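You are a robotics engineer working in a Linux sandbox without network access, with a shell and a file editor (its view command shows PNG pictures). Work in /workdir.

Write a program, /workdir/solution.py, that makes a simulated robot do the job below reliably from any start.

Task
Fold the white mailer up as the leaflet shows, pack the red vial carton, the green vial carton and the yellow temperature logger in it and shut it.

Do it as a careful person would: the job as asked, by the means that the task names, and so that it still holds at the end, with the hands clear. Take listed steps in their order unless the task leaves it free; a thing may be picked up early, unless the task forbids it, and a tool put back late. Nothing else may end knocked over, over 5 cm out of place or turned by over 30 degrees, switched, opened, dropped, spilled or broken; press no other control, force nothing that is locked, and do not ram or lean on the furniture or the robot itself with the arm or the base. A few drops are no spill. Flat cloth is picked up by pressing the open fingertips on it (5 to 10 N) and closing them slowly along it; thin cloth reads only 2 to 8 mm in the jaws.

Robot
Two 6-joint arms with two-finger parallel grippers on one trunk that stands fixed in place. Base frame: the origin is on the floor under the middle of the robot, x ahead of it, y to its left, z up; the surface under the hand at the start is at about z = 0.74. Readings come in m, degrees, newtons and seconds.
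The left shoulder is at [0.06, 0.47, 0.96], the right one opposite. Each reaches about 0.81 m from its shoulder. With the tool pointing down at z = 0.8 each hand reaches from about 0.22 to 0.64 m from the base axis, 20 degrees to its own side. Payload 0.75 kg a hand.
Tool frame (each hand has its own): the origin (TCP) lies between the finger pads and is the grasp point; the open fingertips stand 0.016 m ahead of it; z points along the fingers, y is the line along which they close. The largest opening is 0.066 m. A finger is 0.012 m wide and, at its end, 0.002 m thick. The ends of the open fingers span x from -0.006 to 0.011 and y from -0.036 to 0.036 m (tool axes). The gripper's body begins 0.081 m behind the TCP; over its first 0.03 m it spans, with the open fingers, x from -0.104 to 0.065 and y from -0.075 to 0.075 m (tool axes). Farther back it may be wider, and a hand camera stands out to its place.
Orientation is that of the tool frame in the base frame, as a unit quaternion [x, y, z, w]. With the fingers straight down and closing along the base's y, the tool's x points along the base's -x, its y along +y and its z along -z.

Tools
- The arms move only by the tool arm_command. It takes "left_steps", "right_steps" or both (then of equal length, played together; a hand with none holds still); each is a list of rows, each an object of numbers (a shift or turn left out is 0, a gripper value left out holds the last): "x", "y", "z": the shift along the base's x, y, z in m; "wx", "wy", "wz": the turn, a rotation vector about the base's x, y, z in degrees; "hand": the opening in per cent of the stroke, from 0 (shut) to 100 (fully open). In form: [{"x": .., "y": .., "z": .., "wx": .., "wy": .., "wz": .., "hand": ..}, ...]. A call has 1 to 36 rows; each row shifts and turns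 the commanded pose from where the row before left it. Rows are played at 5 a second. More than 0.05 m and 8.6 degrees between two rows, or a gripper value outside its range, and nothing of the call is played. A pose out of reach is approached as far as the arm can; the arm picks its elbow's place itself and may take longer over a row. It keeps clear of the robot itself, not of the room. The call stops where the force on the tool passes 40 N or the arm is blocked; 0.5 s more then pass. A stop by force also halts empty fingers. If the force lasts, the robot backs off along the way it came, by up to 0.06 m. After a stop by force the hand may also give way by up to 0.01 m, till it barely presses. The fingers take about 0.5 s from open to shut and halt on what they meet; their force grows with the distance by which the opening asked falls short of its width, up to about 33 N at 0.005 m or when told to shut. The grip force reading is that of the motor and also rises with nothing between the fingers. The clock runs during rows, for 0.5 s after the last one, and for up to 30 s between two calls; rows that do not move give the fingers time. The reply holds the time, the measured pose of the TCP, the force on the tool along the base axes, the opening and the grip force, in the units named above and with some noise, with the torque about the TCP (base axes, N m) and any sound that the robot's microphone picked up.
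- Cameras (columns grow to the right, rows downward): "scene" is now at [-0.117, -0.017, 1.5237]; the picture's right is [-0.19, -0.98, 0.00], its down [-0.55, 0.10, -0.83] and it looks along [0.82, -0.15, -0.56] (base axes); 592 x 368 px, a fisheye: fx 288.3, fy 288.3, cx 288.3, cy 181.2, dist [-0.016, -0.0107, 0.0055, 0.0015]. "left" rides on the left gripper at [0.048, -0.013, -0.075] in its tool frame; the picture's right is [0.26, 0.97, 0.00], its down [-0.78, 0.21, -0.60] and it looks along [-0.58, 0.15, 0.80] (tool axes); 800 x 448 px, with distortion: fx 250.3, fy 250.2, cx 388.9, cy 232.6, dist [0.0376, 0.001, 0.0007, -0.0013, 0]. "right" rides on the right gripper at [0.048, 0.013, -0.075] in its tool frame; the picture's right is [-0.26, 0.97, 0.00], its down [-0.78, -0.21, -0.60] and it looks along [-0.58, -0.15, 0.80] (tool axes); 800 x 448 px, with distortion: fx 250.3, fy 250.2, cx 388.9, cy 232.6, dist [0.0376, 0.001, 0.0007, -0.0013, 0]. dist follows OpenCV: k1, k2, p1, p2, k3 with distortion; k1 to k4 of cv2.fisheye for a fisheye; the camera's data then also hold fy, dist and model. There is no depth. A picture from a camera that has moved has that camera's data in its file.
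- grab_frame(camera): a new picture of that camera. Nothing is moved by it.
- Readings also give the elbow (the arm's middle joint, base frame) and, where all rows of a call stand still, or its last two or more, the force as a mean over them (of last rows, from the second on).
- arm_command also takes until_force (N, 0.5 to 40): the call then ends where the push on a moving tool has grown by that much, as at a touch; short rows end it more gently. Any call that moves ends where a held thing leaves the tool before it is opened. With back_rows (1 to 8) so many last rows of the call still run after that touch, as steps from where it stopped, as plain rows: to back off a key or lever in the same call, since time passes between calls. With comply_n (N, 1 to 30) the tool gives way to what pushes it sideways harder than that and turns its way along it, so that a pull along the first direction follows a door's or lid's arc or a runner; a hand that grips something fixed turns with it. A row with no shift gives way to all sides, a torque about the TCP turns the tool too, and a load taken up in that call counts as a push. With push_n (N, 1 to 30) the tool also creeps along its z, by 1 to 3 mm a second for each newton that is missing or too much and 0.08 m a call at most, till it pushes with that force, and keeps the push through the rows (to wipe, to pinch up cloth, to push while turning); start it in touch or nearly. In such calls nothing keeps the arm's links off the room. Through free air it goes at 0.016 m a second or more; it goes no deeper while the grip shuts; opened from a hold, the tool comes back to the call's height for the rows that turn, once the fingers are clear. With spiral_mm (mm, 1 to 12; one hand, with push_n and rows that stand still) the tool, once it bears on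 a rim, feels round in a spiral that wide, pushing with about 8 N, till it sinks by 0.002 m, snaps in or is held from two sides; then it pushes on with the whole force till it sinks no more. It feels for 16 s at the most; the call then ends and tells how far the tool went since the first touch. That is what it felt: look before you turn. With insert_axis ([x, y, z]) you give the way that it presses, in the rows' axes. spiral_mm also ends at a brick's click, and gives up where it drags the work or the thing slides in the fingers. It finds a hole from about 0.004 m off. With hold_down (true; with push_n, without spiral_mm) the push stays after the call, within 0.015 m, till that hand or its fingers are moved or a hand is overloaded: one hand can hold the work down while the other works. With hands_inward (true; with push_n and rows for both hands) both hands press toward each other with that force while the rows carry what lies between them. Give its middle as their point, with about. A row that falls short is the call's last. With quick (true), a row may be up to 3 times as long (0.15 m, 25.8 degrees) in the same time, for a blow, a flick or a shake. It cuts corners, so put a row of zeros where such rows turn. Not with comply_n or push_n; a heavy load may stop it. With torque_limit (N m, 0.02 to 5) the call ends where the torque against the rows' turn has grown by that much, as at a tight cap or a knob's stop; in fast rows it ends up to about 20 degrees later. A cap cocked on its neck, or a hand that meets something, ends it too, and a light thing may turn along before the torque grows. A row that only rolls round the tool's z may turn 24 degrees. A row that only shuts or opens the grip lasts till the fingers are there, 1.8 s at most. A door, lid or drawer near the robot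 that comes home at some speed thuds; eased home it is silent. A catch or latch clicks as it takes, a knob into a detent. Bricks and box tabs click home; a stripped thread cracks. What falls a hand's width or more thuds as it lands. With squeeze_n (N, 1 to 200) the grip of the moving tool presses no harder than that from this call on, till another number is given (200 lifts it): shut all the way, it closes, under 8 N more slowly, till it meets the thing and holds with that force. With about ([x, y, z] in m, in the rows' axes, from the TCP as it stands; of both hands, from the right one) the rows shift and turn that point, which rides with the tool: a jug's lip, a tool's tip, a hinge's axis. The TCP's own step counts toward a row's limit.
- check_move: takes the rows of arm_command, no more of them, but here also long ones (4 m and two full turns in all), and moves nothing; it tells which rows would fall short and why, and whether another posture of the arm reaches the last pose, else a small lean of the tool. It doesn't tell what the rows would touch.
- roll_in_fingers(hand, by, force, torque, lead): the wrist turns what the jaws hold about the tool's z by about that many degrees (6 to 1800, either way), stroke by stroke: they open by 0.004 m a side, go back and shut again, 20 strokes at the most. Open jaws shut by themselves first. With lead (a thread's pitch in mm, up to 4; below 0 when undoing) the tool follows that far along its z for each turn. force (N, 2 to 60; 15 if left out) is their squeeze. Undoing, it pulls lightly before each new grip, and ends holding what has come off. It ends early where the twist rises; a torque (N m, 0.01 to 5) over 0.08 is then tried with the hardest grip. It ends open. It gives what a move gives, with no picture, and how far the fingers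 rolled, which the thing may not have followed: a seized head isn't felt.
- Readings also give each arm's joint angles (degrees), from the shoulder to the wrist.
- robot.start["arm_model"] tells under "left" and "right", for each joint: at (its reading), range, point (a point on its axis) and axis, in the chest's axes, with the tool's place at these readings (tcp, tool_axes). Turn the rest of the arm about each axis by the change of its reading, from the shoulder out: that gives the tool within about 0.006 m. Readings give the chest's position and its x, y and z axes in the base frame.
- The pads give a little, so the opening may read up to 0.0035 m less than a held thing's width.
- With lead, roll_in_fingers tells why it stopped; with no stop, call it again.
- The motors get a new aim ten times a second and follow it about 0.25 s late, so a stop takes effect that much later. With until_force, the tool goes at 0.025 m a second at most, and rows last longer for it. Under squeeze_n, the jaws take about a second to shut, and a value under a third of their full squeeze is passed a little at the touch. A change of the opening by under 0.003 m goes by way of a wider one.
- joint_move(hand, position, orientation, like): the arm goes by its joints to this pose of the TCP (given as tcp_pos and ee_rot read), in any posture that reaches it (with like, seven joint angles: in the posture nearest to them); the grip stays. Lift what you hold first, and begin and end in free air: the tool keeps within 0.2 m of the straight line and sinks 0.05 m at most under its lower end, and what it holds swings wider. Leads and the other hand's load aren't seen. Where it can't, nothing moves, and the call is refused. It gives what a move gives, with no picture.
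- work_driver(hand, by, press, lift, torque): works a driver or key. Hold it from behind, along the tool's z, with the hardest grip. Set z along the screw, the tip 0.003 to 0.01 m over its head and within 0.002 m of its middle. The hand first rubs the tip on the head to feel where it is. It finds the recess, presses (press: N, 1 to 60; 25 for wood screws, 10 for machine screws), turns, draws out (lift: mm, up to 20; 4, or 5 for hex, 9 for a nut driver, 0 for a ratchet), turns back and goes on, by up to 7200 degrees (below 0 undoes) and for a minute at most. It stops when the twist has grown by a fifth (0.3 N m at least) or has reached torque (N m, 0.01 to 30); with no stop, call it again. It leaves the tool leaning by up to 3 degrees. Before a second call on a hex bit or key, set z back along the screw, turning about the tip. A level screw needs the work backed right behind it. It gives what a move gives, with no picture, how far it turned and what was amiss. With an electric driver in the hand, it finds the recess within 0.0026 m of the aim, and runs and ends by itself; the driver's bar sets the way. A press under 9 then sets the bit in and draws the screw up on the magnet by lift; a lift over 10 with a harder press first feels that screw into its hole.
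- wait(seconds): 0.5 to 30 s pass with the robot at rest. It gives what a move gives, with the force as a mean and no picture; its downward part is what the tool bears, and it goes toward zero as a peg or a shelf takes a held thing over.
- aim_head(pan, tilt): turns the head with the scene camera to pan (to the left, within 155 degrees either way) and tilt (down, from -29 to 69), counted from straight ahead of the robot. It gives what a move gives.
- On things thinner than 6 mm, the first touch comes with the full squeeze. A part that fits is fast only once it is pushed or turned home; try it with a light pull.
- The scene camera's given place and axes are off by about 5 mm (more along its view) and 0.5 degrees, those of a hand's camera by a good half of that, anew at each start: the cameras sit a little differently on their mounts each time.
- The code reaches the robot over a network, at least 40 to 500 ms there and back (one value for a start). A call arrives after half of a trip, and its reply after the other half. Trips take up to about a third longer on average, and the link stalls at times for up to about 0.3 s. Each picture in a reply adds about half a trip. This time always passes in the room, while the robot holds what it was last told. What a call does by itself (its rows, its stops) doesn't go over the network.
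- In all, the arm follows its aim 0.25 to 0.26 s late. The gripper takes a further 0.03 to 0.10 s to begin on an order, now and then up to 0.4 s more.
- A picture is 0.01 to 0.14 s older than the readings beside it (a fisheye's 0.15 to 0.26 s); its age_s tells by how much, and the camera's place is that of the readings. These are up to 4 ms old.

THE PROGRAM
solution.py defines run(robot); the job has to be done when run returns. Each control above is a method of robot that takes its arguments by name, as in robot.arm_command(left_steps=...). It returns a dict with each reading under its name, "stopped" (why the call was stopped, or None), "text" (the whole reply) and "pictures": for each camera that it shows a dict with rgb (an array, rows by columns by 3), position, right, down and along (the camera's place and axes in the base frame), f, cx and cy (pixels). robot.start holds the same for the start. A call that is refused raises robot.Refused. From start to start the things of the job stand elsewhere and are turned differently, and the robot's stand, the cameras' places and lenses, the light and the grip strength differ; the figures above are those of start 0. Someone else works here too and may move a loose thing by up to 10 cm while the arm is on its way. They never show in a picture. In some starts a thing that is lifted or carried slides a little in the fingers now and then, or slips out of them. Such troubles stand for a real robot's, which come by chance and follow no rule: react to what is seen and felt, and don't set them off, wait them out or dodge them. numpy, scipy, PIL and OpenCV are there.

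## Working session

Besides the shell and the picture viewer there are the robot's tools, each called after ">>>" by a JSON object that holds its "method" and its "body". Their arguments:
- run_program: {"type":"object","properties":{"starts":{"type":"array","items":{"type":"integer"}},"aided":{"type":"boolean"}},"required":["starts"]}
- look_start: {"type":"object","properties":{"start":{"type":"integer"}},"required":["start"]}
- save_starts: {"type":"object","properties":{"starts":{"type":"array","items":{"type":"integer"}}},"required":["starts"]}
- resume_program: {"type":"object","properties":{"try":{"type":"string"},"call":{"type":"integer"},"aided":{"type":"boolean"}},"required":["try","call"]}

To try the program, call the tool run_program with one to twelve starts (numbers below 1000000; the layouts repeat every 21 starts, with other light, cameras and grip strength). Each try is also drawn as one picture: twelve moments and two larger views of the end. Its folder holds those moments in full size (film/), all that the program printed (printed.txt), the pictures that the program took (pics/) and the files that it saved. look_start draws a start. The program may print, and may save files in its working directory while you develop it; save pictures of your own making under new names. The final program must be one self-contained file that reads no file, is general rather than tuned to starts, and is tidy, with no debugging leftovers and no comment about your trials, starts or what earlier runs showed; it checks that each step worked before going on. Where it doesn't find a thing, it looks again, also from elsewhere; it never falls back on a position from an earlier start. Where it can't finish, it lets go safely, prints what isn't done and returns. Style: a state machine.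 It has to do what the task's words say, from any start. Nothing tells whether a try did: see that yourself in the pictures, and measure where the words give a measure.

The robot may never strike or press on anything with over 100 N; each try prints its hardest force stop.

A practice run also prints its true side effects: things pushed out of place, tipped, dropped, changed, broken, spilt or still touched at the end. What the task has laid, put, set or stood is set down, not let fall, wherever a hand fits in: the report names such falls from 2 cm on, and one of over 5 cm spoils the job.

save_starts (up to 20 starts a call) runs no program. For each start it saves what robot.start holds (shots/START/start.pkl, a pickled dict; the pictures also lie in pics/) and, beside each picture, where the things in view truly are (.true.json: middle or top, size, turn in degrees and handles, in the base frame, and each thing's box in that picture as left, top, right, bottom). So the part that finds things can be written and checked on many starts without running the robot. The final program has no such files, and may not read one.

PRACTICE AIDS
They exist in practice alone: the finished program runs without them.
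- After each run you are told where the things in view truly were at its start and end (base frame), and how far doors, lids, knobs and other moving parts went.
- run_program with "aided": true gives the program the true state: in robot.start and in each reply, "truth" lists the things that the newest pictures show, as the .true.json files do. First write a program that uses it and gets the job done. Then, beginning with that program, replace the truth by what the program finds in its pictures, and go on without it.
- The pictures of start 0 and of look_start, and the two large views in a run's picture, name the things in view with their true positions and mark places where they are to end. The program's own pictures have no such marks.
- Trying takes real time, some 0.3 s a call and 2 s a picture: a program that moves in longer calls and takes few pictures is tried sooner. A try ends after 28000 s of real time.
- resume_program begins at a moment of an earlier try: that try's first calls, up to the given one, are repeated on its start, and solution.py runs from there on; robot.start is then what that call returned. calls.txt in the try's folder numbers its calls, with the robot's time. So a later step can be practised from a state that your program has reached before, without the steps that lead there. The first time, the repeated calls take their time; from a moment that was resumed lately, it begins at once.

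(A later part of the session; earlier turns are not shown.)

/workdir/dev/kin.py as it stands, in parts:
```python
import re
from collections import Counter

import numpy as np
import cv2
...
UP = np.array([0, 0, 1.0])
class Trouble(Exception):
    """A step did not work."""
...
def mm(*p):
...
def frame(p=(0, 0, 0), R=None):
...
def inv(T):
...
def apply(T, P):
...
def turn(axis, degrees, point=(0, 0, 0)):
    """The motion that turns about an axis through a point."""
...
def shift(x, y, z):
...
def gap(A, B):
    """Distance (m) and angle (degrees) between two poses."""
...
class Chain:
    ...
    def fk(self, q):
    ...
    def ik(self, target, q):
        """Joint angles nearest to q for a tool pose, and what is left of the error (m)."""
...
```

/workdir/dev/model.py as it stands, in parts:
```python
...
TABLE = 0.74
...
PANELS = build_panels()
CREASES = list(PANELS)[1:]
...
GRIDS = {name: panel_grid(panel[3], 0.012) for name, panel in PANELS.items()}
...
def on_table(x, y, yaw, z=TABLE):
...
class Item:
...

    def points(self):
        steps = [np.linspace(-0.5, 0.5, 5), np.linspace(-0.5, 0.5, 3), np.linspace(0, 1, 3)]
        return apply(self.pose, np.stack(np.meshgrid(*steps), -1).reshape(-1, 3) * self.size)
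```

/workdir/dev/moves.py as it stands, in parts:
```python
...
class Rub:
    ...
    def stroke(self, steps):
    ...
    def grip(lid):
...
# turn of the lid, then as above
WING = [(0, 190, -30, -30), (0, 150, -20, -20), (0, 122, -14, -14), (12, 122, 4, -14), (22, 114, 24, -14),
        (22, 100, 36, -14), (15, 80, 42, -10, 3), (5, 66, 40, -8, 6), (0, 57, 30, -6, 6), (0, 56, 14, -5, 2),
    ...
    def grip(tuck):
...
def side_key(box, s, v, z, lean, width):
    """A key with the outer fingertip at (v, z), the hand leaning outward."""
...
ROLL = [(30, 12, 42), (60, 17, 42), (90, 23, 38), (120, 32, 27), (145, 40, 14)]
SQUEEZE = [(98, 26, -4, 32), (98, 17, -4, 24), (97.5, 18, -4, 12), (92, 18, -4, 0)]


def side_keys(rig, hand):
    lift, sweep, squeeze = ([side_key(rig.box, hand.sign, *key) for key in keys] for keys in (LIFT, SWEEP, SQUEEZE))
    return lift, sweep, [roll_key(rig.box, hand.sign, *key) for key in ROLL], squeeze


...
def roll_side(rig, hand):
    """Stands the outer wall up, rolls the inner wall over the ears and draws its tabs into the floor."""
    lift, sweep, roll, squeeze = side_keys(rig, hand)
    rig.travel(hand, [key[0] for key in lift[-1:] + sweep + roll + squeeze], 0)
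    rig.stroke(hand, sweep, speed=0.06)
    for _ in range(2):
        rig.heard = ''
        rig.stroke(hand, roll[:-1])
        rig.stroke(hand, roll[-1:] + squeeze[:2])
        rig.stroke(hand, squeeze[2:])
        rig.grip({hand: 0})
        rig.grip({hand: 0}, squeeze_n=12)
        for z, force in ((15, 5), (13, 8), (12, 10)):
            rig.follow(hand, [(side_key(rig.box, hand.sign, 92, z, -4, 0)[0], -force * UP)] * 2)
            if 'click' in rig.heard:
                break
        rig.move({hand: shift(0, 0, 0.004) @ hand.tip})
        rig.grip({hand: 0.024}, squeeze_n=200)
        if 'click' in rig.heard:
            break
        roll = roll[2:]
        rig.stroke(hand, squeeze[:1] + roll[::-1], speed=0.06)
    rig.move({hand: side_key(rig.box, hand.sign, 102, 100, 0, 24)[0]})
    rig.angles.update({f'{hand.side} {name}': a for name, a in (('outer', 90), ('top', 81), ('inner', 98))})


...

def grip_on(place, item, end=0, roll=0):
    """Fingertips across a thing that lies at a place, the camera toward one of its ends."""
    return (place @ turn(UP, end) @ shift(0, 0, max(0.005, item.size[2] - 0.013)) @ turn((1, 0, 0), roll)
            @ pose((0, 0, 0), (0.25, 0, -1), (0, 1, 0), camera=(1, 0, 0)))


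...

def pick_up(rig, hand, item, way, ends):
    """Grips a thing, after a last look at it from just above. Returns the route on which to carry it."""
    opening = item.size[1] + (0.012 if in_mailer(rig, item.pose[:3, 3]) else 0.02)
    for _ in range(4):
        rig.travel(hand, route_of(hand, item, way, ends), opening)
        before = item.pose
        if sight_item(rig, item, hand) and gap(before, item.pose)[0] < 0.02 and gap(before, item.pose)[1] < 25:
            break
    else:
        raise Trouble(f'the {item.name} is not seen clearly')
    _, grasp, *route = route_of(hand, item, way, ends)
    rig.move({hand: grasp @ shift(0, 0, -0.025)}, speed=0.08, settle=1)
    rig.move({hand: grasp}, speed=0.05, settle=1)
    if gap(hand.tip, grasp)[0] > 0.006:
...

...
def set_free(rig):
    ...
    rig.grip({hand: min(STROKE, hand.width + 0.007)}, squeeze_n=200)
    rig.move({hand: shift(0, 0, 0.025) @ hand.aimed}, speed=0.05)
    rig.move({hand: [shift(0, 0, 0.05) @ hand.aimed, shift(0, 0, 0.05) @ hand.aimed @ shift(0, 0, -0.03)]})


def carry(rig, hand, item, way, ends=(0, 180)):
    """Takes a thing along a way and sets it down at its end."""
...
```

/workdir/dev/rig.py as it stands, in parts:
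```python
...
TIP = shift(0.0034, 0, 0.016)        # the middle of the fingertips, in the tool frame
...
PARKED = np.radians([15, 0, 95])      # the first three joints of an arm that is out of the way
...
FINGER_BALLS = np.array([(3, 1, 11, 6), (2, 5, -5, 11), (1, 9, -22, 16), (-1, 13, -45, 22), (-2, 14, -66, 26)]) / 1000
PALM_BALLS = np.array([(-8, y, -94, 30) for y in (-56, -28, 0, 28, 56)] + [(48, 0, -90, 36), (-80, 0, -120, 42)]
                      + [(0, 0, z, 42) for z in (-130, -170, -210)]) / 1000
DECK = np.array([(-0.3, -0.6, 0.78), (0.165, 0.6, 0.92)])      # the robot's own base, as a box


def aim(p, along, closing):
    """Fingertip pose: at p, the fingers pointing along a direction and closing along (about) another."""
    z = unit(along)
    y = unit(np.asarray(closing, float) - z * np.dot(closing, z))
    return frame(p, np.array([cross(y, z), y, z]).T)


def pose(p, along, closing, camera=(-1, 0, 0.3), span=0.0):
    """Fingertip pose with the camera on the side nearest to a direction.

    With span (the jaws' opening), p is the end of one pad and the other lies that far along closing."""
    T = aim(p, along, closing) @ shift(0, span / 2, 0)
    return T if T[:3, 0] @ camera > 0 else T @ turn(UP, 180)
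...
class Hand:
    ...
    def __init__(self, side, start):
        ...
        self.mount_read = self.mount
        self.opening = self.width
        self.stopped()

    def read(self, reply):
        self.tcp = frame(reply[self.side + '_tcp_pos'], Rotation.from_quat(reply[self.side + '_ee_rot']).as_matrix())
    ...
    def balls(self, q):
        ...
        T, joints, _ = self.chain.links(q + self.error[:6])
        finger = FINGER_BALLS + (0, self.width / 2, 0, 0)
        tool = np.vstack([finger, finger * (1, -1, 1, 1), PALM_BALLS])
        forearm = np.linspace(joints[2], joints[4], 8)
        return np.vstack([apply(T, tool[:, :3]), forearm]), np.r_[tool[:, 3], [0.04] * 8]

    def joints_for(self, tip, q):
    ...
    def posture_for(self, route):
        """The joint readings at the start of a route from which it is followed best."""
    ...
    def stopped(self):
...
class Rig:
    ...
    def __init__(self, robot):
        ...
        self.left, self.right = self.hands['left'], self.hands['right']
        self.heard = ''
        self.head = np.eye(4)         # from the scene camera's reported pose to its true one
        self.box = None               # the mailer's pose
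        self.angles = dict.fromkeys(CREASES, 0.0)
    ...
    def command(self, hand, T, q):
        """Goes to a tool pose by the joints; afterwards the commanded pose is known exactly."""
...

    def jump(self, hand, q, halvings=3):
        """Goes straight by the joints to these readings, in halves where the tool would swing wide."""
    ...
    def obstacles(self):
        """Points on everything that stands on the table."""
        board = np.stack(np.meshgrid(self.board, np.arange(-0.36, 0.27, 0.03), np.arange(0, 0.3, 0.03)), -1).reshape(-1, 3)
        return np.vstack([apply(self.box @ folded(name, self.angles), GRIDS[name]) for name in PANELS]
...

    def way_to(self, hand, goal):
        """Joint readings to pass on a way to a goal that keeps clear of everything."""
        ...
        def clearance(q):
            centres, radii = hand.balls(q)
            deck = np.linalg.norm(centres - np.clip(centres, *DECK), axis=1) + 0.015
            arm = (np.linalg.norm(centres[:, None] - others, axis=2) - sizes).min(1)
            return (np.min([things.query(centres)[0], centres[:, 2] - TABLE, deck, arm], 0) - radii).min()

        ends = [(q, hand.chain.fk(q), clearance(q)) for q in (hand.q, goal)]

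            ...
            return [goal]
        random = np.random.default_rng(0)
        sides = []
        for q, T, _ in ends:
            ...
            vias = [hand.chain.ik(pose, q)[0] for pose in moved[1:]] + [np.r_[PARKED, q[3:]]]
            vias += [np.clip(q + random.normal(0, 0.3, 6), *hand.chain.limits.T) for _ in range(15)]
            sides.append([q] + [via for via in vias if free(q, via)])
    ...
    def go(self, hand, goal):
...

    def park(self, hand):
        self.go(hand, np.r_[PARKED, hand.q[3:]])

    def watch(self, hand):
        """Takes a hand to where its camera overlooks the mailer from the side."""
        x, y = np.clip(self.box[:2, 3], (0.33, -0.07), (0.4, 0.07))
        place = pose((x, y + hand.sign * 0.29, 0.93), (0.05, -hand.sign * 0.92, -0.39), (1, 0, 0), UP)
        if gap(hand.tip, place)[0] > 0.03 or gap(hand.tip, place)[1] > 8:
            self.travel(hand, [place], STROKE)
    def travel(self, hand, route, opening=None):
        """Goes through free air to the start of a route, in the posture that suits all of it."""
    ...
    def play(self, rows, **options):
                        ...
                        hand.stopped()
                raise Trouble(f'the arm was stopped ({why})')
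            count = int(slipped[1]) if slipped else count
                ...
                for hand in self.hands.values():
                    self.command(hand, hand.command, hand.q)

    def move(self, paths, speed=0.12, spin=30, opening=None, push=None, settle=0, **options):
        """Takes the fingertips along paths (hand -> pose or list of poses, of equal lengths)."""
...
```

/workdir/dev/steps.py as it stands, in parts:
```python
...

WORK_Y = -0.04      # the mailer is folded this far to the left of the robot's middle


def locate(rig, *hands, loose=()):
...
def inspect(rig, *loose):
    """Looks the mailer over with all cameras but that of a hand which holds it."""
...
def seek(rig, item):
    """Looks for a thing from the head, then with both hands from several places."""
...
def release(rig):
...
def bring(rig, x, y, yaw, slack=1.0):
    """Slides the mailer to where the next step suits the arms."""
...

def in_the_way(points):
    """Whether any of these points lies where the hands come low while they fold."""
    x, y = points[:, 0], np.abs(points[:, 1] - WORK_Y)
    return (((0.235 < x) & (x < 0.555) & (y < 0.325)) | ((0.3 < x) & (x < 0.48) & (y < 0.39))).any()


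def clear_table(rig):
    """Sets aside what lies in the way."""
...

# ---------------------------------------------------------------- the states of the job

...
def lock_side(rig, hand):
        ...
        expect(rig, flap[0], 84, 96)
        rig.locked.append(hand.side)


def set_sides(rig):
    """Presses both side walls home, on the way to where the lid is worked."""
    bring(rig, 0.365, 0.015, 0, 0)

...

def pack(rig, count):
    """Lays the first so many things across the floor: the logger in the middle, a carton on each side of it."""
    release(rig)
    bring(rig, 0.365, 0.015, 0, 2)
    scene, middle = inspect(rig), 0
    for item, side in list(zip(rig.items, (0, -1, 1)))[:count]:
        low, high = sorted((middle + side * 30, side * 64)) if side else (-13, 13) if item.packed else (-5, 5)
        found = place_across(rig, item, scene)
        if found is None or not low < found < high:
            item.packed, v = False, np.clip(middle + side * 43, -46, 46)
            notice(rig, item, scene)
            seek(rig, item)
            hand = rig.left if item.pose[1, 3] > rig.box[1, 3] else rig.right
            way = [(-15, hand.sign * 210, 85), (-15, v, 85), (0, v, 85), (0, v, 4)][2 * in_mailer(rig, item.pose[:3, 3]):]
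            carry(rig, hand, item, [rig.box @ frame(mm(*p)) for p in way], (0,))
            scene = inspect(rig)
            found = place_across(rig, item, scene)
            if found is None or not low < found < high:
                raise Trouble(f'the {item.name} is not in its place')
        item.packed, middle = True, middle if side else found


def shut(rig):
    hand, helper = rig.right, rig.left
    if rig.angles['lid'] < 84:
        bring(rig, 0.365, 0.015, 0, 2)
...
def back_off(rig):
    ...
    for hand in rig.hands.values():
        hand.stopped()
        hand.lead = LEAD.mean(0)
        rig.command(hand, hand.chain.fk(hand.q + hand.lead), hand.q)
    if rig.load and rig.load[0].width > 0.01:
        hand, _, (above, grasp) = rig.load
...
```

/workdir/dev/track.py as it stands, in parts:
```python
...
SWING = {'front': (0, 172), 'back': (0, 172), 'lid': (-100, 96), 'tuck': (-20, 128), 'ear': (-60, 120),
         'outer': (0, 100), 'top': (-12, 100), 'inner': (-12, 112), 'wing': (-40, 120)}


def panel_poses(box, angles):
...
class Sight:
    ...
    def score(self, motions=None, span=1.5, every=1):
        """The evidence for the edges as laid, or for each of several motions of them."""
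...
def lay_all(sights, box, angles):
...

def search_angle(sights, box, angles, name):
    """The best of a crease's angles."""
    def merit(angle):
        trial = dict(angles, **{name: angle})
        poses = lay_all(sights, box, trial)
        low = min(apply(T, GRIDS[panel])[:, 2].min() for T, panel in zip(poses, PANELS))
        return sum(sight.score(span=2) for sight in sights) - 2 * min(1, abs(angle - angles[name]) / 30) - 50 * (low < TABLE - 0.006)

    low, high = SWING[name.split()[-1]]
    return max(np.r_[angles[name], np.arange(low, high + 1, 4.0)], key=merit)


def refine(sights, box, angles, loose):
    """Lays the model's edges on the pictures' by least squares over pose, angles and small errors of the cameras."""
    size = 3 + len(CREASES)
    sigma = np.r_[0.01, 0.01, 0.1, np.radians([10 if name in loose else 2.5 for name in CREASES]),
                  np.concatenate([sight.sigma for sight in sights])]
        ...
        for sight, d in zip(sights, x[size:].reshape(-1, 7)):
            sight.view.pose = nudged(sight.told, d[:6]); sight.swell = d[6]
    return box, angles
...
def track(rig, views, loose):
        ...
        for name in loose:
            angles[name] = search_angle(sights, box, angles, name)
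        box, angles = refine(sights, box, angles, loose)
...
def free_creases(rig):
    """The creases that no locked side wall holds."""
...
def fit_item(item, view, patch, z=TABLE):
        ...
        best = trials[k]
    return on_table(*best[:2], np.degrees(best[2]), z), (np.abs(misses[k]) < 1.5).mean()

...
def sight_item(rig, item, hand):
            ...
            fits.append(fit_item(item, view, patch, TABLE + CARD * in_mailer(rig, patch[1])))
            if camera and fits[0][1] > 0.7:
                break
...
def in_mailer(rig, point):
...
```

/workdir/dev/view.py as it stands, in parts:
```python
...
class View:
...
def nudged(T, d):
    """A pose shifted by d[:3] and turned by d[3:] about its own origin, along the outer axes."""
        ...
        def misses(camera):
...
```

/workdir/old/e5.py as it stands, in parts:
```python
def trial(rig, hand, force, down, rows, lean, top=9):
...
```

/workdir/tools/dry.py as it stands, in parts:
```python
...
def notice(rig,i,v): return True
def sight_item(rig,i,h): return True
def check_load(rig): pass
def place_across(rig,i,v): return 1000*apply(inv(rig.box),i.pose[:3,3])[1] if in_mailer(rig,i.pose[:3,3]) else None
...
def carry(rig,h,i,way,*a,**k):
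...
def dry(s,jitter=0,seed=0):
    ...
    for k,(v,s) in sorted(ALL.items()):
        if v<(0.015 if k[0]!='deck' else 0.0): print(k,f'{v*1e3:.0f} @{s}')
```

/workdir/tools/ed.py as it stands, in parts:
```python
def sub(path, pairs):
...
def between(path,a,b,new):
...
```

```bash
cd /workdir; cat tools/ed.py; cat > /tmp/e.py <<'E'
exec(open('/workdir/tools/ed.py').read())
# ---- rig
sub('rig', '''DECK = np.array([(-0.3, -0.6, 0.78), (0.165, 0.6, 0.92)])      # the robot's own base, as a box
''', '''DECK = np.array([(-0.3, -0.6, 0.78), (0.165, 0.6, 0.92)])      # the robot's own base, as a box
# Boxes that the arms keep out of: the base, the bench on the left and the wall on the right.
SOLIDS = np.array([DECK, [(0.26, 0.435, 0.5), (1, 1, 0.905)], [(-1, -1, 0), (1, -0.61, 2)]])


def room_for(centres, radii):
    """How far balls stay from the solids."""
    return (np.linalg.norm(centres[:, None] - np.clip(centres[:, None], *SOLIDS.transpose(1, 0, 2)), axis=2).min(1) - radii).min()


def gripper_balls(tcp, width):
    finger = FINGER_BALLS + (0, width / 2, 0, 0)
    balls = np.vstack([finger, finger * (1, -1, 1, 1), PALM_BALLS])
    return apply(tcp, balls[:, :3]), balls[:, 3]
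''')
sub('rig', '''        finger = FINGER_BALLS + (0, self.width / 2, 0, 0)
        tool = np.vstack([finger, finger * (1, -1, 1, 1), PALM_BALLS])
        forearm = np.linspace(joints[2], joints[4], 8)
        return np.vstack([apply(T, tool[:, :3]), forearm]), np.r_[tool[:, 3], [0.04] * 8]
''', '''        centres, radii = gripper_balls(T, self.width)
        return np.vstack([centres, np.linspace(joints[2], joints[4], 8)]), np.r_[radii, [0.04] * 8]
''')
sub('rig', '''        self.opening = self.width
        self.stopped()
''', '''        self.opening = self.width
        self.bumps = []       # joint readings at which the arm has met something on a way
        self.stopped()
''')
sub('rig', '''            hand.stopped()
            raise Trouble(f'the {hand.side} arm did not arrive ({self.reply["stopped"]})')
''', '''            hand.stopped()
            hand.bumps = hand.bumps[-1:] + [hand.q]
            raise Trouble(f'the {hand.side} arm did not arrive')
''')
sub('rig', '''    def jump(self, hand, q, halvings=3):''', '''    def resume(self, hand, T):
        """Takes up a commanded pose again after a stop, which has left it at about the measured one."""
        try:
            self.command(hand, T, hand.q)
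        except self.robot.Refused:
            hand.command = hand.tcp

    def jump(self, hand, q, halvings=3):''')
sub('rig', '''                    self.command(hand, hand.command, hand.q)
''', '''                    self.resume(hand, hand.command)
''')
sub('rig', "raise Trouble(f'the arm was stopped ({why})')", "raise Trouble(re.split('[;]| [(]the', why)[0])")
sub('rig', "np.arange(-0.36, 0.27, 0.03)", "np.arange(-0.33, 0.22, 0.03)")
sub('rig', '''            deck = np.linalg.norm(centres - np.clip(centres, *DECK), axis=1) + 0.015
            arm = (np.linalg.norm(centres[:, None] - others, axis=2) - sizes).min(1)
            return (np.min([things.query(centres)[0], centres[:, 2] - TABLE, deck, arm], 0) - radii).min()
''', '''            arm = (np.linalg.norm(centres[:, None] - others, axis=2) - sizes).min(1)
            return min((np.min([things.query(centres)[0], centres[:, 2] - TABLE, arm], 0) - radii).min(),
                       room_for(centres, radii) + 0.015, *(0.12 * np.abs(q - bump).max() for bump in hand.bumps))
''')
sub('rig', '''        random = np.random.default_rng(0)
''', '')
sub('rig', "q + random.normal(0, 0.3, 6)", "q + self.random.normal(0, 0.3, 6)")
sub('rig', '''        self.heard = ''
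''', '''        self.heard = ''
        self.random = np.random.default_rng(0)
''')
sub('rig', '''    def park(self, hand):
        self.go(hand, np.r_[PARKED, hand.q[3:]])

''', '')
sub('rig', '''        x, y = np.clip(self.box[:2, 3], (0.33, -0.07), (0.4, 0.07))
        place = pose((x, y + hand.sign * 0.29, 0.93), (0.05, -hand.sign * 0.92, -0.39), (1, 0, 0), UP)
''', '''        x, y = np.clip(self.box[:2, 3] + (0, hand.sign * 0.29), (0.33, -0.36), (0.4, 0.25))
        place = pose((x, hand.sign * max(abs(y), 0.22), 0.945), (0.05, -hand.sign * 0.9, -0.43), (1, 0, 0), UP)
''')
# ---- track
sub('track', "(np.abs(misses[k]) < 1.5).mean()", "(np.abs(misses[k]) < 2.5).mean()")
sub('track', "if camera and fits[0][1] > 0.7:", "if camera and fits[0][1] > 0.75:")
between('track', 'def search_angle(', 'def refine(', '''def search_angle(sights, box, angles, name):
    """The angles with the best one for a crease; for a side flap also with the best of the shapes that it takes."""
    def merit(trial):
        poses = lay_all(sights, box, trial)
        low = min(apply(T, GRIDS[panel])[:, 2].min() for T, panel in zip(poses, PANELS))
        change = max(abs(trial[crease] - angles[crease]) for crease in CREASES)
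        return sum(sight.score(span=2) for sight in sights) - 2 * min(1, change / 30) - 50 * (low < TABLE - 0.006)

    side, kind = name.split()[0], name.split()[-1]
    shapes = [{side + ' top': top, side + ' inner': inner} for top, inner in CURLS if kind == 'outer'
              if abs(top + inner - angles[side + ' top'] - angles[side + ' inner']) > 12]
    swing = np.arange(SWING[kind][0], SWING[kind][1] + 1, 4.0)
    return max([angles] + [{**angles, **shape, name: angle} for shape in [{}] + shapes for angle in swing], key=merit)


''')
sub('track', "            angles[name] = search_angle(sights, box, angles, name)", "            angles = search_angle(sights, box, angles, name)")
sub('track', """'inner': (-12, 112), 'wing': (-40, 120)}
""", """'inner': (-12, 112), 'wing': (-40, 120)}
CURLS = ((6, 6), (56, 22), (56, 52), (80, 100))       # a side flap's outer creases: straight, half rolled, locked
""")
sub('track', "def refine(sights, box, angles, loose):", "def refine(sights, box, angles, loose, free):")
sub('track', "np.radians([10 if name in loose else 2.5 for name in CREASES])", "np.radians([10 if name in loose else 2.5 if name in free else 0.01 for name in CREASES])")
sub('track', "refine(sights, box, angles, loose)\n        share", "refine(sights, box, angles, loose, free_creases(rig))\n        share")
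sub('track', "nudged(sight.told, d[:6]); sight.swell = d[6]", "nudged(sight.told, d[:6])")
# ---- moves
sub('moves', '''SQUEEZE = [(98, 26, -4, 32), (98, 17, -4, 24), (97.5, 18, -4, 12), (92, 18, -4, 0)]
''', '''SQUEEZE = [(98, 26, -4, 34), (98, 14, -4, 38), (98, 14, -4, 29), (97.5, 17, -4, 14), (92, 18, -4, 0)]
RESWEEP = [(210, 40, 68, 66), (140, 26, 68, 66), (116, 39, 64, 66), (98, 46, 55, 66)]
''')
sub('moves', '''    rig.travel(hand, [key[0] for key in lift[-1:] + sweep + roll + squeeze], 0)
    rig.stroke(hand, sweep, speed=0.06)
''', '''    sweep = lift[-1:] + sweep
    if rig.angles[hand.side + ' top'] > 25:      # a flap that was rolled before yields at its ridge, so is pushed below it
        sweep, roll = [side_key(rig.box, hand.sign, *key) for key in RESWEEP], roll[2:]
    rig.travel(hand, [key[0] for key in sweep + roll + squeeze], sweep[0][1])
    rig.stroke(hand, sweep[1:], speed=0.06)
    rig.angles.update({f'{hand.side} {name}': a for name, a in (('outer', 50), ('top', 56), ('inner', 40))})
''')
sub('moves', '''        roll = roll[2:]
        rig.stroke(hand, squeeze[:1]''', '''        roll = roll[-3:]
        rig.stroke(hand, squeeze[:1]''')
sub('moves', '''    rig.angles.update({f'{hand.side} {name}': a for name, a in (('outer', 90), ('top', 81), ('inner', 98))})
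''', '''    rig.angles.update(locked_angles(hand.side))
''')
sub('moves', '''def side_keys(rig, hand):''', '''def locked_angles(side):
    return {side + ' outer': 90, side + ' top': 80, side + ' inner': 100, side + ' front ear': 90, side + ' back ear': 90}


def side_keys(rig, hand):''')
between('moves', 'def grip_on(', 'def pick_up(', '''def grip_on(place, item, end, roll, pitch):
    """Fingertips across a thing that lies at a place, the camera toward one of its ends."""
    return (place @ turn(UP, end) @ shift(0, 0, max(0.005, item.size[2] - 0.013)) @ turn((1, 0, 0), roll)
            @ pose((0, 0, 0), (pitch, 0, -1), (0, 1, 0), camera=(1, 0, 0)))


def route_of(rig, hand, item, start, way):
    """The fingertips' route that takes a thing from a place along a way, leaning as needed to keep clear; or None."""
    packing = in_mailer(rig, way[-1][:3, 3])        # there the camera has to be on the lid's side, and the hand lean off it
    others = cKDTree(np.vstack([other.points() for other in rig.items
                                if other is not item and other.pose is not None and not other.packed] + [UP * 9]))
    for roll, pitch in ((0, 0.25), (0, 0), (0, 0.5), (12, 0.25), (22, 0.25), (30, 0.25)):
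        options = []
        for end, other, side in product((0, 180), (0,) if packing else (0, 180), {roll, -roll}):
            grasp = grip_on(start, item, end, side, pitch)
            route = [grasp @ shift(0, 0, -0.07), grasp, shift(0, 0, (way[0] - start)[2, 3]) @ grasp]
            route += [grip_on(place, item, other, 0, pitch) for place in way]
            balls = [gripper_balls(tip @ inv(TIP), item.size[1] + 0.02) for tip in route]
            near = min((others.query(centres)[0] - radii).min() for centres, radii in balls)
            if min(room_for(*ball) for ball in balls) > 0.004 and (pitch == 0.25 or not packing):
                try:
                    q = hand.posture_for(route)
                except Trouble:
                    continue
                cost = gap(grasp, route[-1])[1] + 10 * np.abs(q - hand.q).sum() - 2e4 * min(near, 0.005)
                options.append((cost, len(options), route))
        if options:
            return min(options)[2]
    return None


''')
between('moves', 'def pick_up(', 'def check_load(', '''def pick_up(rig, hand, item, way):
    """Grips a thing, after a last look at it from just above. Returns the route on which to carry it."""
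    opening, sure = item.size[1] + (0.012 if in_mailer(rig, item.pose[:3, 3]) else 0.02), False
    for _ in range(5):
        route = route_of(rig, hand, item, item.pose, way)
        if route is None:
            raise Trouble(f'the {hand.side} hand cannot reach the {item.name}')
        if sure and gap(hand.tip, route[0])[0] < 0.03 and gap(hand.tip, route[0])[1] < 30:
            break
        rig.travel(hand, route, opening)
        sure = sight_item(rig, item, hand)
    else:
        raise Trouble(f'the {item.name} is not seen clearly')
    _, grasp, *route = route
    rig.move({hand: grasp @ shift(0, 0, -0.025)}, speed=0.08, settle=1)
    rig.move({hand: grasp}, speed=0.05, settle=1)
    if gap(hand.tip, grasp)[0] > 0.006:
        raise Trouble(f'the fingers do not get round the {item.name}')
    rig.grip({hand: 0}, squeeze_n=15)
    rig.load = hand, item, [route[0], grasp]
    check_load(rig)
    return route


''')
sub('moves', "def carry(rig, hand, item, way, ends=(0, 180)):", "def carry(rig, hand, item, way):")
sub('moves', "pick_up(rig, hand, item, way, ends)\n    rig.move({hand: over}", "pick_up(rig, hand, item, way)\n    rig.move({hand: over}")
# ---- steps
between('steps', 'def clear_table(', '# ---------------------------------------------------------------- the states', '''def way_in(box, hand, v):
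    """The way by which a hand brings a thing into the mailer, to v beside the middle of its floor."""
    places = (-15, hand.sign * 200, 42), (-15, hand.sign * 165, 82), (-15, v, 82), (0, v, 82), (0, v, 4)
    return [box @ frame(mm(*place)) for place in places]


def set_aside(rig, hand, item):
    """Takes a thing to the nearest spot that is out of the way and from which it can be packed."""
    others = cKDTree(np.vstack([other.points() for other in rig.items if other is not item]))
    spots = [on_table(x, WORK_Y + hand.sign * y, yaw) for x in np.arange(0.26, 0.59, 0.015)
             for y in np.arange(0.35, 0.47, 0.015) for yaw in (0, 90)]
    for spot in sorted(spots, key=lambda spot: gap(spot, item.pose)[0]):
        points, way = item.points(spot), [shift(0, 0, 0.04) @ spot, spot]
        if (not in_the_way(points, 0.008) and points[:, 1].max() < 0.39 and others.query(points)[0].min() > 0.026
                and route_of(rig, hand, item, spot, way_in(on_table(*PACKING), hand, 0))
                and route_of(rig, hand, item, item.pose, way)):
            carry(rig, hand, item, way)
            return inspect(rig)
    raise Trouble(f'the {item.name} cannot be set aside')


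def hand_for(rig, item):
    return rig.left if item.pose[1, 3] > rig.box[1, 3] else rig.right


def clear_table(rig):
    """Sets aside what lies in the way."""
    for item in rig.items:
        seek(rig, item)
    for item in rig.items:
        if in_the_way(item.points()):
            release(rig)
            set_aside(rig, hand_for(rig, item), item)


''')
sub('steps', '''def in_the_way(points):''', '''def in_the_way(points, margin=0):''')
sub('steps', '''    x, y = points[:, 0], np.abs(points[:, 1] - WORK_Y)
    return (((0.235 < x) & (x < 0.555) & (y < 0.325)) | ((0.3 < x) & (x < 0.48) & (y < 0.39))).any()
''', '''    x, y = np.abs(points[:, :2] - (0.392, WORK_Y)).T - margin
    return (((x < 0.16) & (y < 0.325)) | ((x < 0.09) & (y < 0.39))).any()
''')
sub('steps', '''left of the robot's middle
''', '''left of the robot's middle
PACKING = (0.365, 0.0, 0)       # where it stands while the lid is worked and the things are packed
''')
src=open('dev/steps.py').read().replace('0.365, 0.015, 0,','*PACKING,'); open('dev/steps.py','w').write(src)
between('steps', 'def pack(', 'def shut(', '''def pack(rig, count):
    """Lays the first so many things across the floor: the logger in the middle, a carton on each side of it."""
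    release(rig)
    bring(rig, *PACKING, 2)
    scene, middle = inspect(rig), 0
    for item, side in list(zip(rig.items, (0, -1, 1)))[:count]:
        low, high = sorted((middle + side * 30, side * 64)) if side else (-13, 13)
        found = place_across(rig, item, scene)
        if not item.packed or found is None or not low < found < high:
            item.packed = False
            notice(rig, item, scene)
            seek(rig, item)
            hand = hand_for(rig, item)
            way = way_in(rig.box, hand, np.clip(middle + side * 43, -46, 46))[3 * in_mailer(rig, item.pose[:3, 3]):]
            if not route_of(rig, hand, item, item.pose, way):
                set_aside(rig, hand, item)
            carry(rig, hand, item, way)
            item.packed, scene = True, inspect(rig)
            found = place_across(rig, item, scene)
            if found is None or not low < found < high:
                raise Trouble(f'the {item.name} is not in its place')
        middle = middle if side else found


''')
sub('steps', '''        rig.locked.append(hand.side)
''', '''        rig.locked.append(hand.side)
        rig.angles.update(locked_angles(hand.side), front=90, back=90)
''')
sub('steps', "        rig.command(hand, hand.chain.fk(hand.q + hand.lead), hand.q)", "        rig.resume(hand, hand.chain.fk(hand.q + hand.lead))")
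sub('model', '''    def points(self):''', '''    def points(self, place=None):''')
sub('model', "return apply(self.pose, np.stack", "return apply(self.pose if place is None else place, np.stack")
sub('kin', "from collections import Counter\n", "from collections import Counter\nfrom itertools import product\n")
E
python3 /tmp/e.py; head -20 dev/kin.py; time python3 tools/dry.py 0,5
```

```text
def sub(path, pairs):
    s=open(path).read()
    for a,b in pairs:
        assert s.count(a)==1,(path,a,s.count(a))
        s=s.replace(a,b)
    open(path,'w').write(s)
def between(path,a,b,new):
    s=open(path).read(); i=s.index(a); j=s.index(b,i) if b else len(s)
    open(path,'w').write(s[:i]+new+s[j:])
import re
from collections import Counter

import numpy as np
import cv2
from scipy.ndimage import gaussian_filter, map_coordinates
from scipy.spatial import cKDTree
from scipy.spatial.transform import Rotation

SIDES = ('left', 'right')
JOINTS = [0, 1, 3, 4, 5, 6]          # the readings list a fixed joint too
UP = np.array([0, 0, 1.0])


class Trouble(Exception):
    """A step did not work."""


# ---------------------------------------------------------------- geometry

0 TROUBLE logger the right hand cannot reach the yellow temperature logger
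0 13s 381 y>0.32,-0.46,0 g>0.53,0.32,0 r>0.32,0.38,0
5 15s 439 g>0.53,0.32,0 r>0.32,0.38,0
('bench', 'back wall', 'carry/carry', 'l') -27 @5
('bench', 'back wall', 'carry/pick_up', 'l') 10 @0
('bench', 'back wall', 'carry/set_free', 'l') -27 @5
('bench', 'back wall', 'come/travel', 'l') -10 @0
('bench', 'back wall', 'pick_up/travel', 'l') -12 @0
('bench', 'back wall', 'watch/travel', 'l') -11 @0
('bench', 'front wall', 'come/travel', 'l') -10 @0
('bench', 'front wall', 'watch/travel', 'l') -10 @0
('bench', 'green carton', 'pick_up/travel', 'l') -37 @5
('bench', 'green carton', 'watch/travel', 'l') -37 @5
('bench', 'left ears', 'bring/travel', 'l') -10 @0
('bench', 'left ears', 'watch/travel', 'l') -10 @0
('bench', 'left ears', 'wrap/travel', 'l') -10 @0
('bench', 'left side', 'come/travel', 'l') -10 @0
('bench', 'left side', 'watch/travel', 'l') -10 @0
('bench', 'left wing', 'fold_wing/wrap', 'l') -8 @0
('bench', 'left wing', 'watch/travel', 'l') -42 @0
('bench', 'left wing', 'wrap/travel', 'l') -40 @5
('bench', 'lid back', 'bend_lid_back/travel', 'l') -10 @0
('bench', 'lid back', 'bring/travel', 'l') -10 @0
('bench', 'lid back', 'watch/travel', 'l') -10 @0
('bench', 'red carton', 'carry/carry', 'l') -27 @5
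('bench', 'red carton', 'carry/pick_up', 'l') -27 @5
('bench', 'red carton', 'pick_up/travel', 'l') -38 @5
('bench', 'red carton', 'watch/travel', 'l') -37 @5
('bench', 'right ears', 'lower/travel', 'l') -10 @0
('bench', 'right side', 'lower/travel', 'l') -10 @0
('bench', 'right side', 'watch/travel', 'l') -10 @0
('bench', 'right wing', 'lower/travel', 'l') -39 @0
('bench', 'set sides', 'bring/travel', 'l') -10 @0
('bench', 'set sides', 'watch/travel', 'l') -41 @0
('bench', 'shut', 'back_up/travel', 'l') -37 @5
('bench', 'shut', 'hold_ridge/travel', 'l') -39 @5
('bench', 'shut', 'watch/travel', 'l') -41 @5
('deck', 'front wall', 'raise_wall/press_wall', 'r') -10 @5
('deck', 'front wall', 'watch/travel', 'r') -10 @5
('item', 'left wing', 'wrap/travel', 'l') 14 @5Traceback (most recent call last):
  File "/tmp/e.py", line 3, in <module>
    sub('rig', '''DECK = np.array([(-0.3, -0.6, 0.78), (0.165, 0.6, 0.92)])      # the robot's own base, as a box
    ~~~^^^^^^^^^^^^^^^^^^^^^^^^^^^^^^^^^^^^^^^^^^^^^^^^^^^^^^^^^^^^^^^^^^^^^^^^^^^^^^^^^^^^^^^^^^^^^^^^^^^^^^^^^^
    ''', '''DECK = np.array([(-0.3, -0.6, 0.78), (0.165, 0.6, 0.92)])      # the robot's own base, as a box
    ^^^^^^^^^^^^^^^^^^^^^^^^^^^^^^^^^^^^^^^^^^^^^^^^^^^^^^^^^^^^^^^^^^^^^^^^^^^^^^^^^^^^^^^^^^^^^^^^^^^^^^^
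    ...<12 lines>...
        return apply(tcp, balls[:, :3]), balls[:, 3]
        ^^^^^^^^^^^^^^^^^^^^^^^^^^^^^^^^^^^^^^^^^^^^
    ''')
    ^^^^
TypeError: sub() takes 2 positional arguments but 3 were given

real	0m27.831s
user	0m26.692s
sys	0m0.119s
```

```bash
cd /workdir; cat > tools/ed.py <<'E'
def _p(p): return p if '.' in p else f'/workdir/dev/{p}.py'
def sub(path, a, b):
    path=_p(path); s=open(path).read()
    assert s.count(a)==1,(path,a,s.count(a))
    open(path,'w').write(s.replace(a,b))
def between(path,a,b,new):
    path=_p(path); s=open(path).read(); i=s.index(a); j=s.index(b,i) if b else len(s)
    open(path,'w').write(s[:i]+new+s[j:])
E
rm -rf old/dev83; cp -r dev old/dev83
sed -i 's/if side else (-13, 13)$/if side else (-6, 6) if count == 1 else (-13, 13)/' /tmp/e.py
python3 /tmp/e.py && time python3 tools/dry.py 0,5
```

```text
0 18s 469 y>0.35,-0.47,0 g>0.52,0.33,90 r>0.28,0.33,90
5 18s 454 g>0.53,0.31,0 r>0.26,0.31,0
('bench', 'back wall', 'come/travel', 'l') -2 @0
('bench', 'back wall', 'pick_up/travel', 'l') -2 @0
('bench', 'back wall', 'watch/travel', 'l') -2 @0
('bench', 'front wall', 'come/travel', 'l') -2 @0
('bench', 'front wall', 'watch/travel', 'l') -2 @0
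('bench', 'green carton', 'pick_up/travel', 'l') -2 @0
('bench', 'green carton', 'watch/travel', 'l') -2 @0
('bench', 'left ears', 'bring/travel', 'l') -2 @0
('bench', 'left ears', 'watch/travel', 'l') -2 @0
('bench', 'left ears', 'wrap/travel', 'l') -2 @0
('bench', 'left side', 'come/travel', 'l') -2 @0
('bench', 'left side', 'watch/travel', 'l') -2 @0
('bench', 'left wing', 'fold_wing/wrap', 'l') 7 @0
('bench', 'left wing', 'watch/travel', 'l') -2 @0
('bench', 'left wing', 'wrap/travel', 'l') -6 @0
('bench', 'lid back', 'bend_lid_back/travel', 'l') -2 @0
('bench', 'lid back', 'bring/travel', 'l') -2 @0
('bench', 'lid back', 'watch/travel', 'l') -2 @0
('bench', 'red carton', 'pick_up/travel', 'l') -2 @0
('bench', 'red carton', 'watch/travel', 'l') -2 @0
('bench', 'right ears', 'lower/travel', 'l') -2 @0
('bench', 'right side', 'lower/travel', 'l') -2 @0
('bench', 'right side', 'watch/travel', 'l') -2 @0
('bench', 'right wing', 'lower/travel', 'l') -2 @0
('bench', 'set sides', 'bring/travel', 'l') -2 @0
('bench', 'set sides', 'watch/travel', 'l') -2 @0
('bench', 'shut', 'back_up/travel', 'l') -2 @0
('bench', 'shut', 'hold_ridge/travel', 'l') -2 @0
('bench', 'shut', 'watch/travel', 'l') -2 @0
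('deck', 'front wall', 'raise_wall/press_wall', 'r') -10 @5
('deck', 'front wall', 'watch/travel', 'r') -10 @5
('item', 'left wing', 'wrap/travel', 'l') 14 @5
real	0m36.447s
user	0m34.726s
sys	0m0.098s
```

```bash
cd /workdir; python3 - <<'E'
exec(open('/workdir/tools/ed.py').read())
sub('rig','0.945), (0.05, -hand.sign * 0.9, -0.43)','0.95), (0.05, -hand.sign * 0.88, -0.47)')
sub('steps','PACKING = (0.365, 0.0, 0) ','PACKING = (0.365, -0.01, 0)')
sub('moves','WING = [(0, 190, -30, -30)','WING = [(0, 180, -30, -30)')
E
export OMP_NUM_THREADS=1; (python3 tools/dry.py 0,1,2,3,4,5,6,7,8,9,10 > /tmp/a1 2>&1 &  python3 tools/dry.py 11,12,13,14,15,16,17,18,19,20 > /tmp/a2 2>&1; wait); cat /tmp/a1 /tmp/a2 | awk '!/bench.*travel.* 1[0-4] @/'
```

```text
0 19s 468 y>0.35,-0.47,0 g>0.52,0.33,90 r>0.28,0.33,90
1 18s 467 y>0.28,-0.40,90 g>0.53,0.31,0 r>0.28,0.33,90
2 20s 466 y>0.40,-0.47,0 g>0.53,0.31,0 r>0.28,0.33,90
3 17s 464 y>0.28,-0.40,90 g>0.52,0.33,90 r>0.28,0.33,90
4 18s 469 y>0.28,-0.40,90 g>0.52,0.33,90 r>0.28,0.33,90
5 18s 455 g>0.53,0.31,0 r>0.26,0.31,0
6 18s 450 g>0.53,0.31,0 r>0.26,0.31,0
7 19s 468 y>0.26,-0.40,0 g>0.53,0.31,0 r>0.26,0.31,0
8 17s 471 y>0.52,-0.40,90 g>0.52,0.33,90 r>0.28,0.33,90
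9 18s 469 y>0.52,-0.40,90 g>0.52,0.33,90 r>0.28,0.33,90
10 18s 470 y>0.43,-0.47,0 g>0.52,0.33,90 r>0.26,0.31,0
('bench', 'back wall', 'come/travel', 'l') 4 @3
('bench', 'back wall', 'pick_up/travel', 'l') 4 @3
('bench', 'back wall', 'watch/travel', 'l') 4 @3
('bench', 'front wall', 'come/travel', 'l') 4 @3
('bench', 'front wall', 'watch/travel', 'l') 4 @3
('bench', 'green carton', 'pick_up/travel', 'l') 4 @3
('bench', 'green carton', 'watch/travel', 'l') 4 @3
('bench', 'left ears', 'bring/travel', 'l') 4 @3
('bench', 'left ears', 'watch/travel', 'l') 4 @3
('bench', 'left ears', 'wrap/travel', 'l') 4 @3
('bench', 'left side', 'come/travel', 'l') 4 @3
('bench', 'left side', 'watch/travel', 'l') 4 @3
('bench', 'left wing', 'watch/travel', 'l') 4 @3
('bench', 'left wing', 'wrap/travel', 'l') 4 @3
('bench', 'lid back', 'bend_lid_back/travel', 'l') 4 @3
('bench', 'lid back', 'bring/travel', 'l') 4 @3
('bench', 'lid back', 'watch/travel', 'l') 4 @3
('bench', 'red carton', 'pick_up/travel', 'l') 4 @3
('bench', 'red carton', 'watch/travel', 'l') 4 @3
('bench', 'right ears', 'lower/travel', 'l') 4 @3
('bench', 'right side', 'lower/travel', 'l') 4 @3
('bench', 'right side', 'watch/travel', 'l') 4 @3
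('bench', 'right wing', 'lower/travel', 'l') 4 @3
('bench', 'set sides', 'bring/travel', 'l') 4 @3
('bench', 'set sides', 'watch/travel', 'l') 4 @3
('bench', 'shut', 'back_up/travel', 'l') 4 @3
('bench', 'shut', 'hold_ridge/travel', 'l') 4 @3
('bench', 'shut', 'watch/travel', 'l') 4 @3
('deck', 'front wall', 'raise_wall/press_wall', 'r') -10 @8
('deck', 'front wall', 'watch/travel', 'r') -10 @8
('item', 'back wall', 'bring/slide', 'l') 0 @7
('item', 'back wall', 'carry/pick_up', 'l') 9 @8
('item', 'left wing', 'wrap/travel', 'l') 14 @7
('wall', 'back wall', 'carry/pick_up', 'r') 14 @10
('wall', 'back wall', 'pick_up/travel', 'r') 11 @10
11 TROUBLE left wing the left hand finds no free way
11 13s 365 y>0.52,-0.40,90 g>0.28,0.33,90
12 20s 469 y>0.40,-0.47,0 g>0.52,0.33,90 r>0.28,0.33,90
13 18s 466 y>0.46,-0.47,0 g>0.52,0.33,90 r>0.26,0.31,0
14 18s 455 g>0.52,0.33,90 r>0.28,0.33,90
15 21s 470 y>0.35,-0.47,0 g>0.56,0.31,0 r>0.28,0.33,90
16 17s 463 y>0.26,-0.40,0 g>0.53,0.31,0 r>0.26,0.31,0
17 17s 464 y>0.28,-0.40,90 g>0.28,0.34,90 r>0.52,0.33,90
18 19s 470 y>0.26,-0.40,0 g>0.52,0.33,90 r>0.26,0.31,0
19 17s 467 y>0.43,-0.47,0 g>0.52,0.33,90 r>0.28,0.33,90
20 19s 467 y>0.44,-0.47,0 g>0.52,0.33,90 r>0.26,0.31,0
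('bench', 'back wall', 'come/travel', 'l') 5 @13
('bench', 'back wall', 'pick_up/travel', 'l') 5 @13
('bench', 'back wall', 'watch/travel', 'l') 5 @13
('bench', 'front wall', 'come/travel', 'l') 5 @13
('bench', 'front wall', 'watch/travel', 'l') 5 @13
('bench', 'green carton', 'pick_up/travel', 'l') 5 @13
('bench', 'green carton', 'watch/travel', 'l') 5 @13
('bench', 'left ears', 'bring/travel', 'l') 5 @13
('bench', 'left ears', 'watch/travel', 'l') 5 @13
('bench', 'left ears', 'wrap/travel', 'l') 5 @13
('bench', 'left side', 'come/travel', 'l') 5 @13
('bench', 'left side', 'watch/travel', 'l') 5 @13
('bench', 'left wing', 'watch/travel', 'l') 5 @13
('bench', 'left wing', 'wrap/travel', 'l') 5 @13
('bench', 'lid back', 'bend_lid_back/travel', 'l') 5 @13
('bench', 'lid back', 'bring/travel', 'l') 5 @13
('bench', 'lid back', 'watch/travel', 'l') 5 @13
('bench', 'red carton', 'pick_up/travel', 'l') 5 @13
('bench', 'red carton', 'watch/travel', 'l') 5 @13
('bench', 'right ears', 'lower/travel', 'l') 5 @13
('bench', 'right side', 'lower/travel', 'l') 5 @13
('bench', 'right side', 'watch/travel', 'l') 5 @13
('bench', 'right wing', 'lower/travel', 'l') 5 @13
('bench', 'set sides', 'bring/travel', 'l') 5 @13
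('bench', 'set sides', 'watch/travel', 'l') 5 @13
('bench', 'shut', 'back_up/travel', 'l') 5 @13
('bench', 'shut', 'hold_ridge/travel', 'l') 5 @13
('bench', 'shut', 'watch/travel', 'l') 5 @13
('deck', 'front wall', 'raise_wall/press_wall', 'r') -11 @20
('deck', 'front wall', 'watch/travel', 'r') -11 @20
('item', 'left wing', 'wrap/travel', 'l') 15 @14
```

```bash
cd /workdir; python3 - <<'E'
exec(open('/workdir/tools/ed.py').read())
between('rig','    def way_to(','    def watch(','''    def way_to(self, hand, goal, margin):
        """Joint readings to pass on a way to a goal that keeps a margin to everything; or None."""
        things, (others, sizes) = cKDTree(self.obstacles()), self.other(hand).balls(self.other(hand).q)

        def clearance(q):
            centres, radii = hand.balls(q)
            arm = (np.linalg.norm(centres[:, None] - others, axis=2) - sizes).min(1)
            return min((np.min([things.query(centres)[0], centres[:, 2] - TABLE, arm], 0) - radii).min(),
                       room_for(centres, radii) + 0.015, *(0.12 * np.abs(q - bump).max() for bump in hand.bumps))

        ends = {tuple(q): clearance(q) for q in (hand.q, goal)}

        def free(a, b):
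            for q in np.linspace(a, b, int(np.abs(b - a).max() / 0.04) + 3)[1:]:
                near_end = min(room - 0.002 + 1.7 * margin * np.abs(q - end).max() for end, room in ends.items())
                if clearance(q) < min(margin, near_end):
                    return False
            return True

        def near(q):
            moved = [shift(0, hand.sign * out, up) @ hand.chain.fk(q) @ shift(0, 0, -back)
                     for up, back, out in product((0, 0.08, 0.16, 0.24), (0, 0.1), (0, 0.1))]
            vias = [hand.chain.ik(T, q)[0] for T in moved[1:]] + [np.r_[PARKED, q[3:]]]
            vias += [np.clip(q + self.random.normal(0, 0.3, 6), *hand.chain.limits.T) for _ in range(15)]
            return [q] + [via for via in vias if free(q, via)]

        def length(way):
            return 0.3 * len(way) + np.abs(np.diff([hand.q, *way, goal], axis=0) * (2, 2, 2, 1, 1, 1)).max(1).sum()

        if free(hand.q, goal):
            return [goal]
        ways = [[a, *via, b] for a, b in product(near(hand.q), near(goal))
                for via in ([], [np.r_[PARKED, a[3:]], np.r_[PARKED, b[3:]]])]
        for way in sorted(ways, key=length):
            if all(free(a, b) for a, b in zip(way, way[1:])):
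                return [b for a, b in zip([hand.q, *way], [*way, goal]) if np.abs(a - b).max() > 1e-3]
        return None

    def go(self, hand, goal):
        ways = (self.way_to(hand, goal, margin) for margin in (0.035, 0.025, 0.015, 0.008))
        way = next(filter(None, ways), None)
        if way is None:
            raise Trouble(f'the {hand.side} hand finds no free way')
        for q in way:
            self.jump(hand, q)

''')
sub('tools/dry.py',"(0.015 if k[0]!='deck' else 0.0)","{'deck':-0.012,'bench':0.002}.get(k[0],0.008)")
E
export OMP_NUM_THREADS=1; (python3 tools/dry.py 11,0,1,2,3,4,5,6,7 0.06 > /tmp/a1 2>&1 &  python3 tools/dry.py 12,13,14,15,16,17,18,19,20 0.06 > /tmp/a2 2>&1; wait); cat /tmp/a1 /tmp/a2; python3 tools/dry.py 11; python3 tools/tt.py 083_start2 42,44,46
```

```text
11 TROUBLE red carton the red vial carton cannot be set aside
11 22s 409 y>0.41,-0.47,0 g>0.26,0.31,0
0 18s 456 g>0.28,0.36,90 r>0.52,0.33,90
1 TROUBLE back wall the left hand cannot reach [0.58 0.31 0.86]
1 2s 37 y>0.28,-0.40,90
2 18s 467 y>0.37,-0.47,0 g>0.53,0.31,0 r>0.26,0.31,0
3 17s 463 y>0.28,-0.40,90 g>0.52,0.33,90 r>0.26,0.31,0
4 19s 469 y>0.28,-0.40,90 g>0.28,0.33,90 r>0.52,0.33,90
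5 15s 454 g>0.53,0.31,0 r>0.26,0.31,0
6 13s 453 g>0.52,0.33,90 r>0.26,0.31,0
7 14s 466 y>0.26,-0.40,0 g>0.53,0.31,0 r>0.26,0.31,0
('item', 'back wall', 'bring/slide', 'l') -2 @3
('item', 'back wall', 'carry/pick_up', 'l') 7 @0
12 18s 470 y>0.37,-0.47,0 g>0.26,0.33,0 r>0.52,0.33,90
13 18s 462 y>0.52,-0.40,90 g>0.28,0.33,90 r>0.52,0.33,90
14 16s 455 g>0.52,0.33,90 r>0.28,0.33,90
15 17s 467 y>0.28,-0.40,90 g>0.53,0.31,0 r>0.28,0.33,90
16 16s 453 g>0.52,0.33,90 r>0.28,0.33,90
17 16s 464 y>0.28,-0.40,90 g>0.26,0.34,0 r>0.52,0.33,90
18 15s 470 y>0.26,-0.40,0 g>0.52,0.36,90 r>0.26,0.31,0
19 14s 467 y>0.41,-0.47,0 g>0.28,0.33,90 r>0.52,0.33,90
20 TROUBLE red carton the red vial carton cannot be set aside
20 15s 410 y>0.41,-0.47,0 g>0.52,0.33,90
('item', 'back wall', 'carry/pick_up', 'l') 7 @19
11 13s 453 y>0.52,-0.40,90 g>0.28,0.33,90
42 left side slr q0.91 2.8s 4.9 -3.1 -0.2 Lfe*=89+18 Louter*=49-4 Ltop*=56-9 Linner*=22+13 Router*=90+1 Rtop=80-20 Rwing*=1+2 Lbe*=88-7 Rinner=100-5 Lwing*=5+2
44 left side slr q0.87 2.7s 4.6 -3.7 -0.0 Lfe*=90-8 Louter*=49-1 Ltop*=56-6 Linner*=22+4 Router*=90+2 Rtop=80-23 Rwing*=1+5 Lbe*=90-7 Rinner=99-47 Lwing*=5+1
46 left side slr q0.85 3.0s 4.7 -3.7 -0.1 Lfe*=90-9 Louter*=49-1 Ltop*=56-8 Linner*=22+4 Router*=90+3 Rtop=80-24 Rwing*=1+6 Lbe*=87-5 Rinner=99-47 Lwing*=5+1
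mean [ 4.73 -3.49 -0.12] sd [0.1  0.26 0.08]
```

```bash
cd /workdir; python3 - <<'E'
exec(open('/workdir/tools/ed.py').read())
sub('moves','(22, 0.25), (30, 0.25)):','(22, 0.25), (30, 0.25), (0, 0.9), (20, 0.6), (35, 0.6)):')
sub('moves','q = hand.posture_for(route)\n                except','q = hand.posture_for(route + [off_thing(route[-1])])\n                except')
sub('moves','''def route_of(''','''def off_thing(tip):
    return shift(0, 0, 0.06) @ tip @ shift(0, 0, -0.03)


def route_of(''')
sub('moves','''    rig.move({hand: shift(0, 0, 0.025) @ hand.aimed}, speed=0.05)
    rig.move({hand: [shift(0, 0, 0.05) @ hand.aimed, shift(0, 0, 0.05) @ hand.aimed @ shift(0, 0, -0.03)]})
''','''    down = hand.aimed
    rig.move({hand: shift(0, 0, 0.025) @ down}, speed=0.05)
    rig.move({hand: [shift(0, 0, 0.055) @ down, off_thing(down)]})
''')
E
export OMP_NUM_THREADS=1; (python3 tools/dry.py 11,1 0.06 > /tmp/a1 2>&1 &  python3 tools/dry.py 20,0 0.06 > /tmp/a2 2>&1; wait); cat /tmp/a1 /tmp/a2; python3 tools/build.py; python3 tools/lint.py | head
```

```text
11 TROUBLE red carton the red vial carton cannot be set aside
11 17s 409 y>0.41,-0.47,0 g>0.26,0.31,0
1 TROUBLE back wall the left hand cannot reach [0.58 0.31 0.85]
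1 2s 37 y>0.28,-0.40,90
20 14s 471 y>0.41,-0.47,0 g>0.52,0.33,90 r>0.26,0.31,0
0 13s 456 g>0.28,0.36,90 r>0.52,0.33,90
('item', 'back wall', 'carry/pick_up', 'l') 7 @0
undefined {}
unused ['persistent_id', 'reducer_override', 'persistent_load']
long 
```

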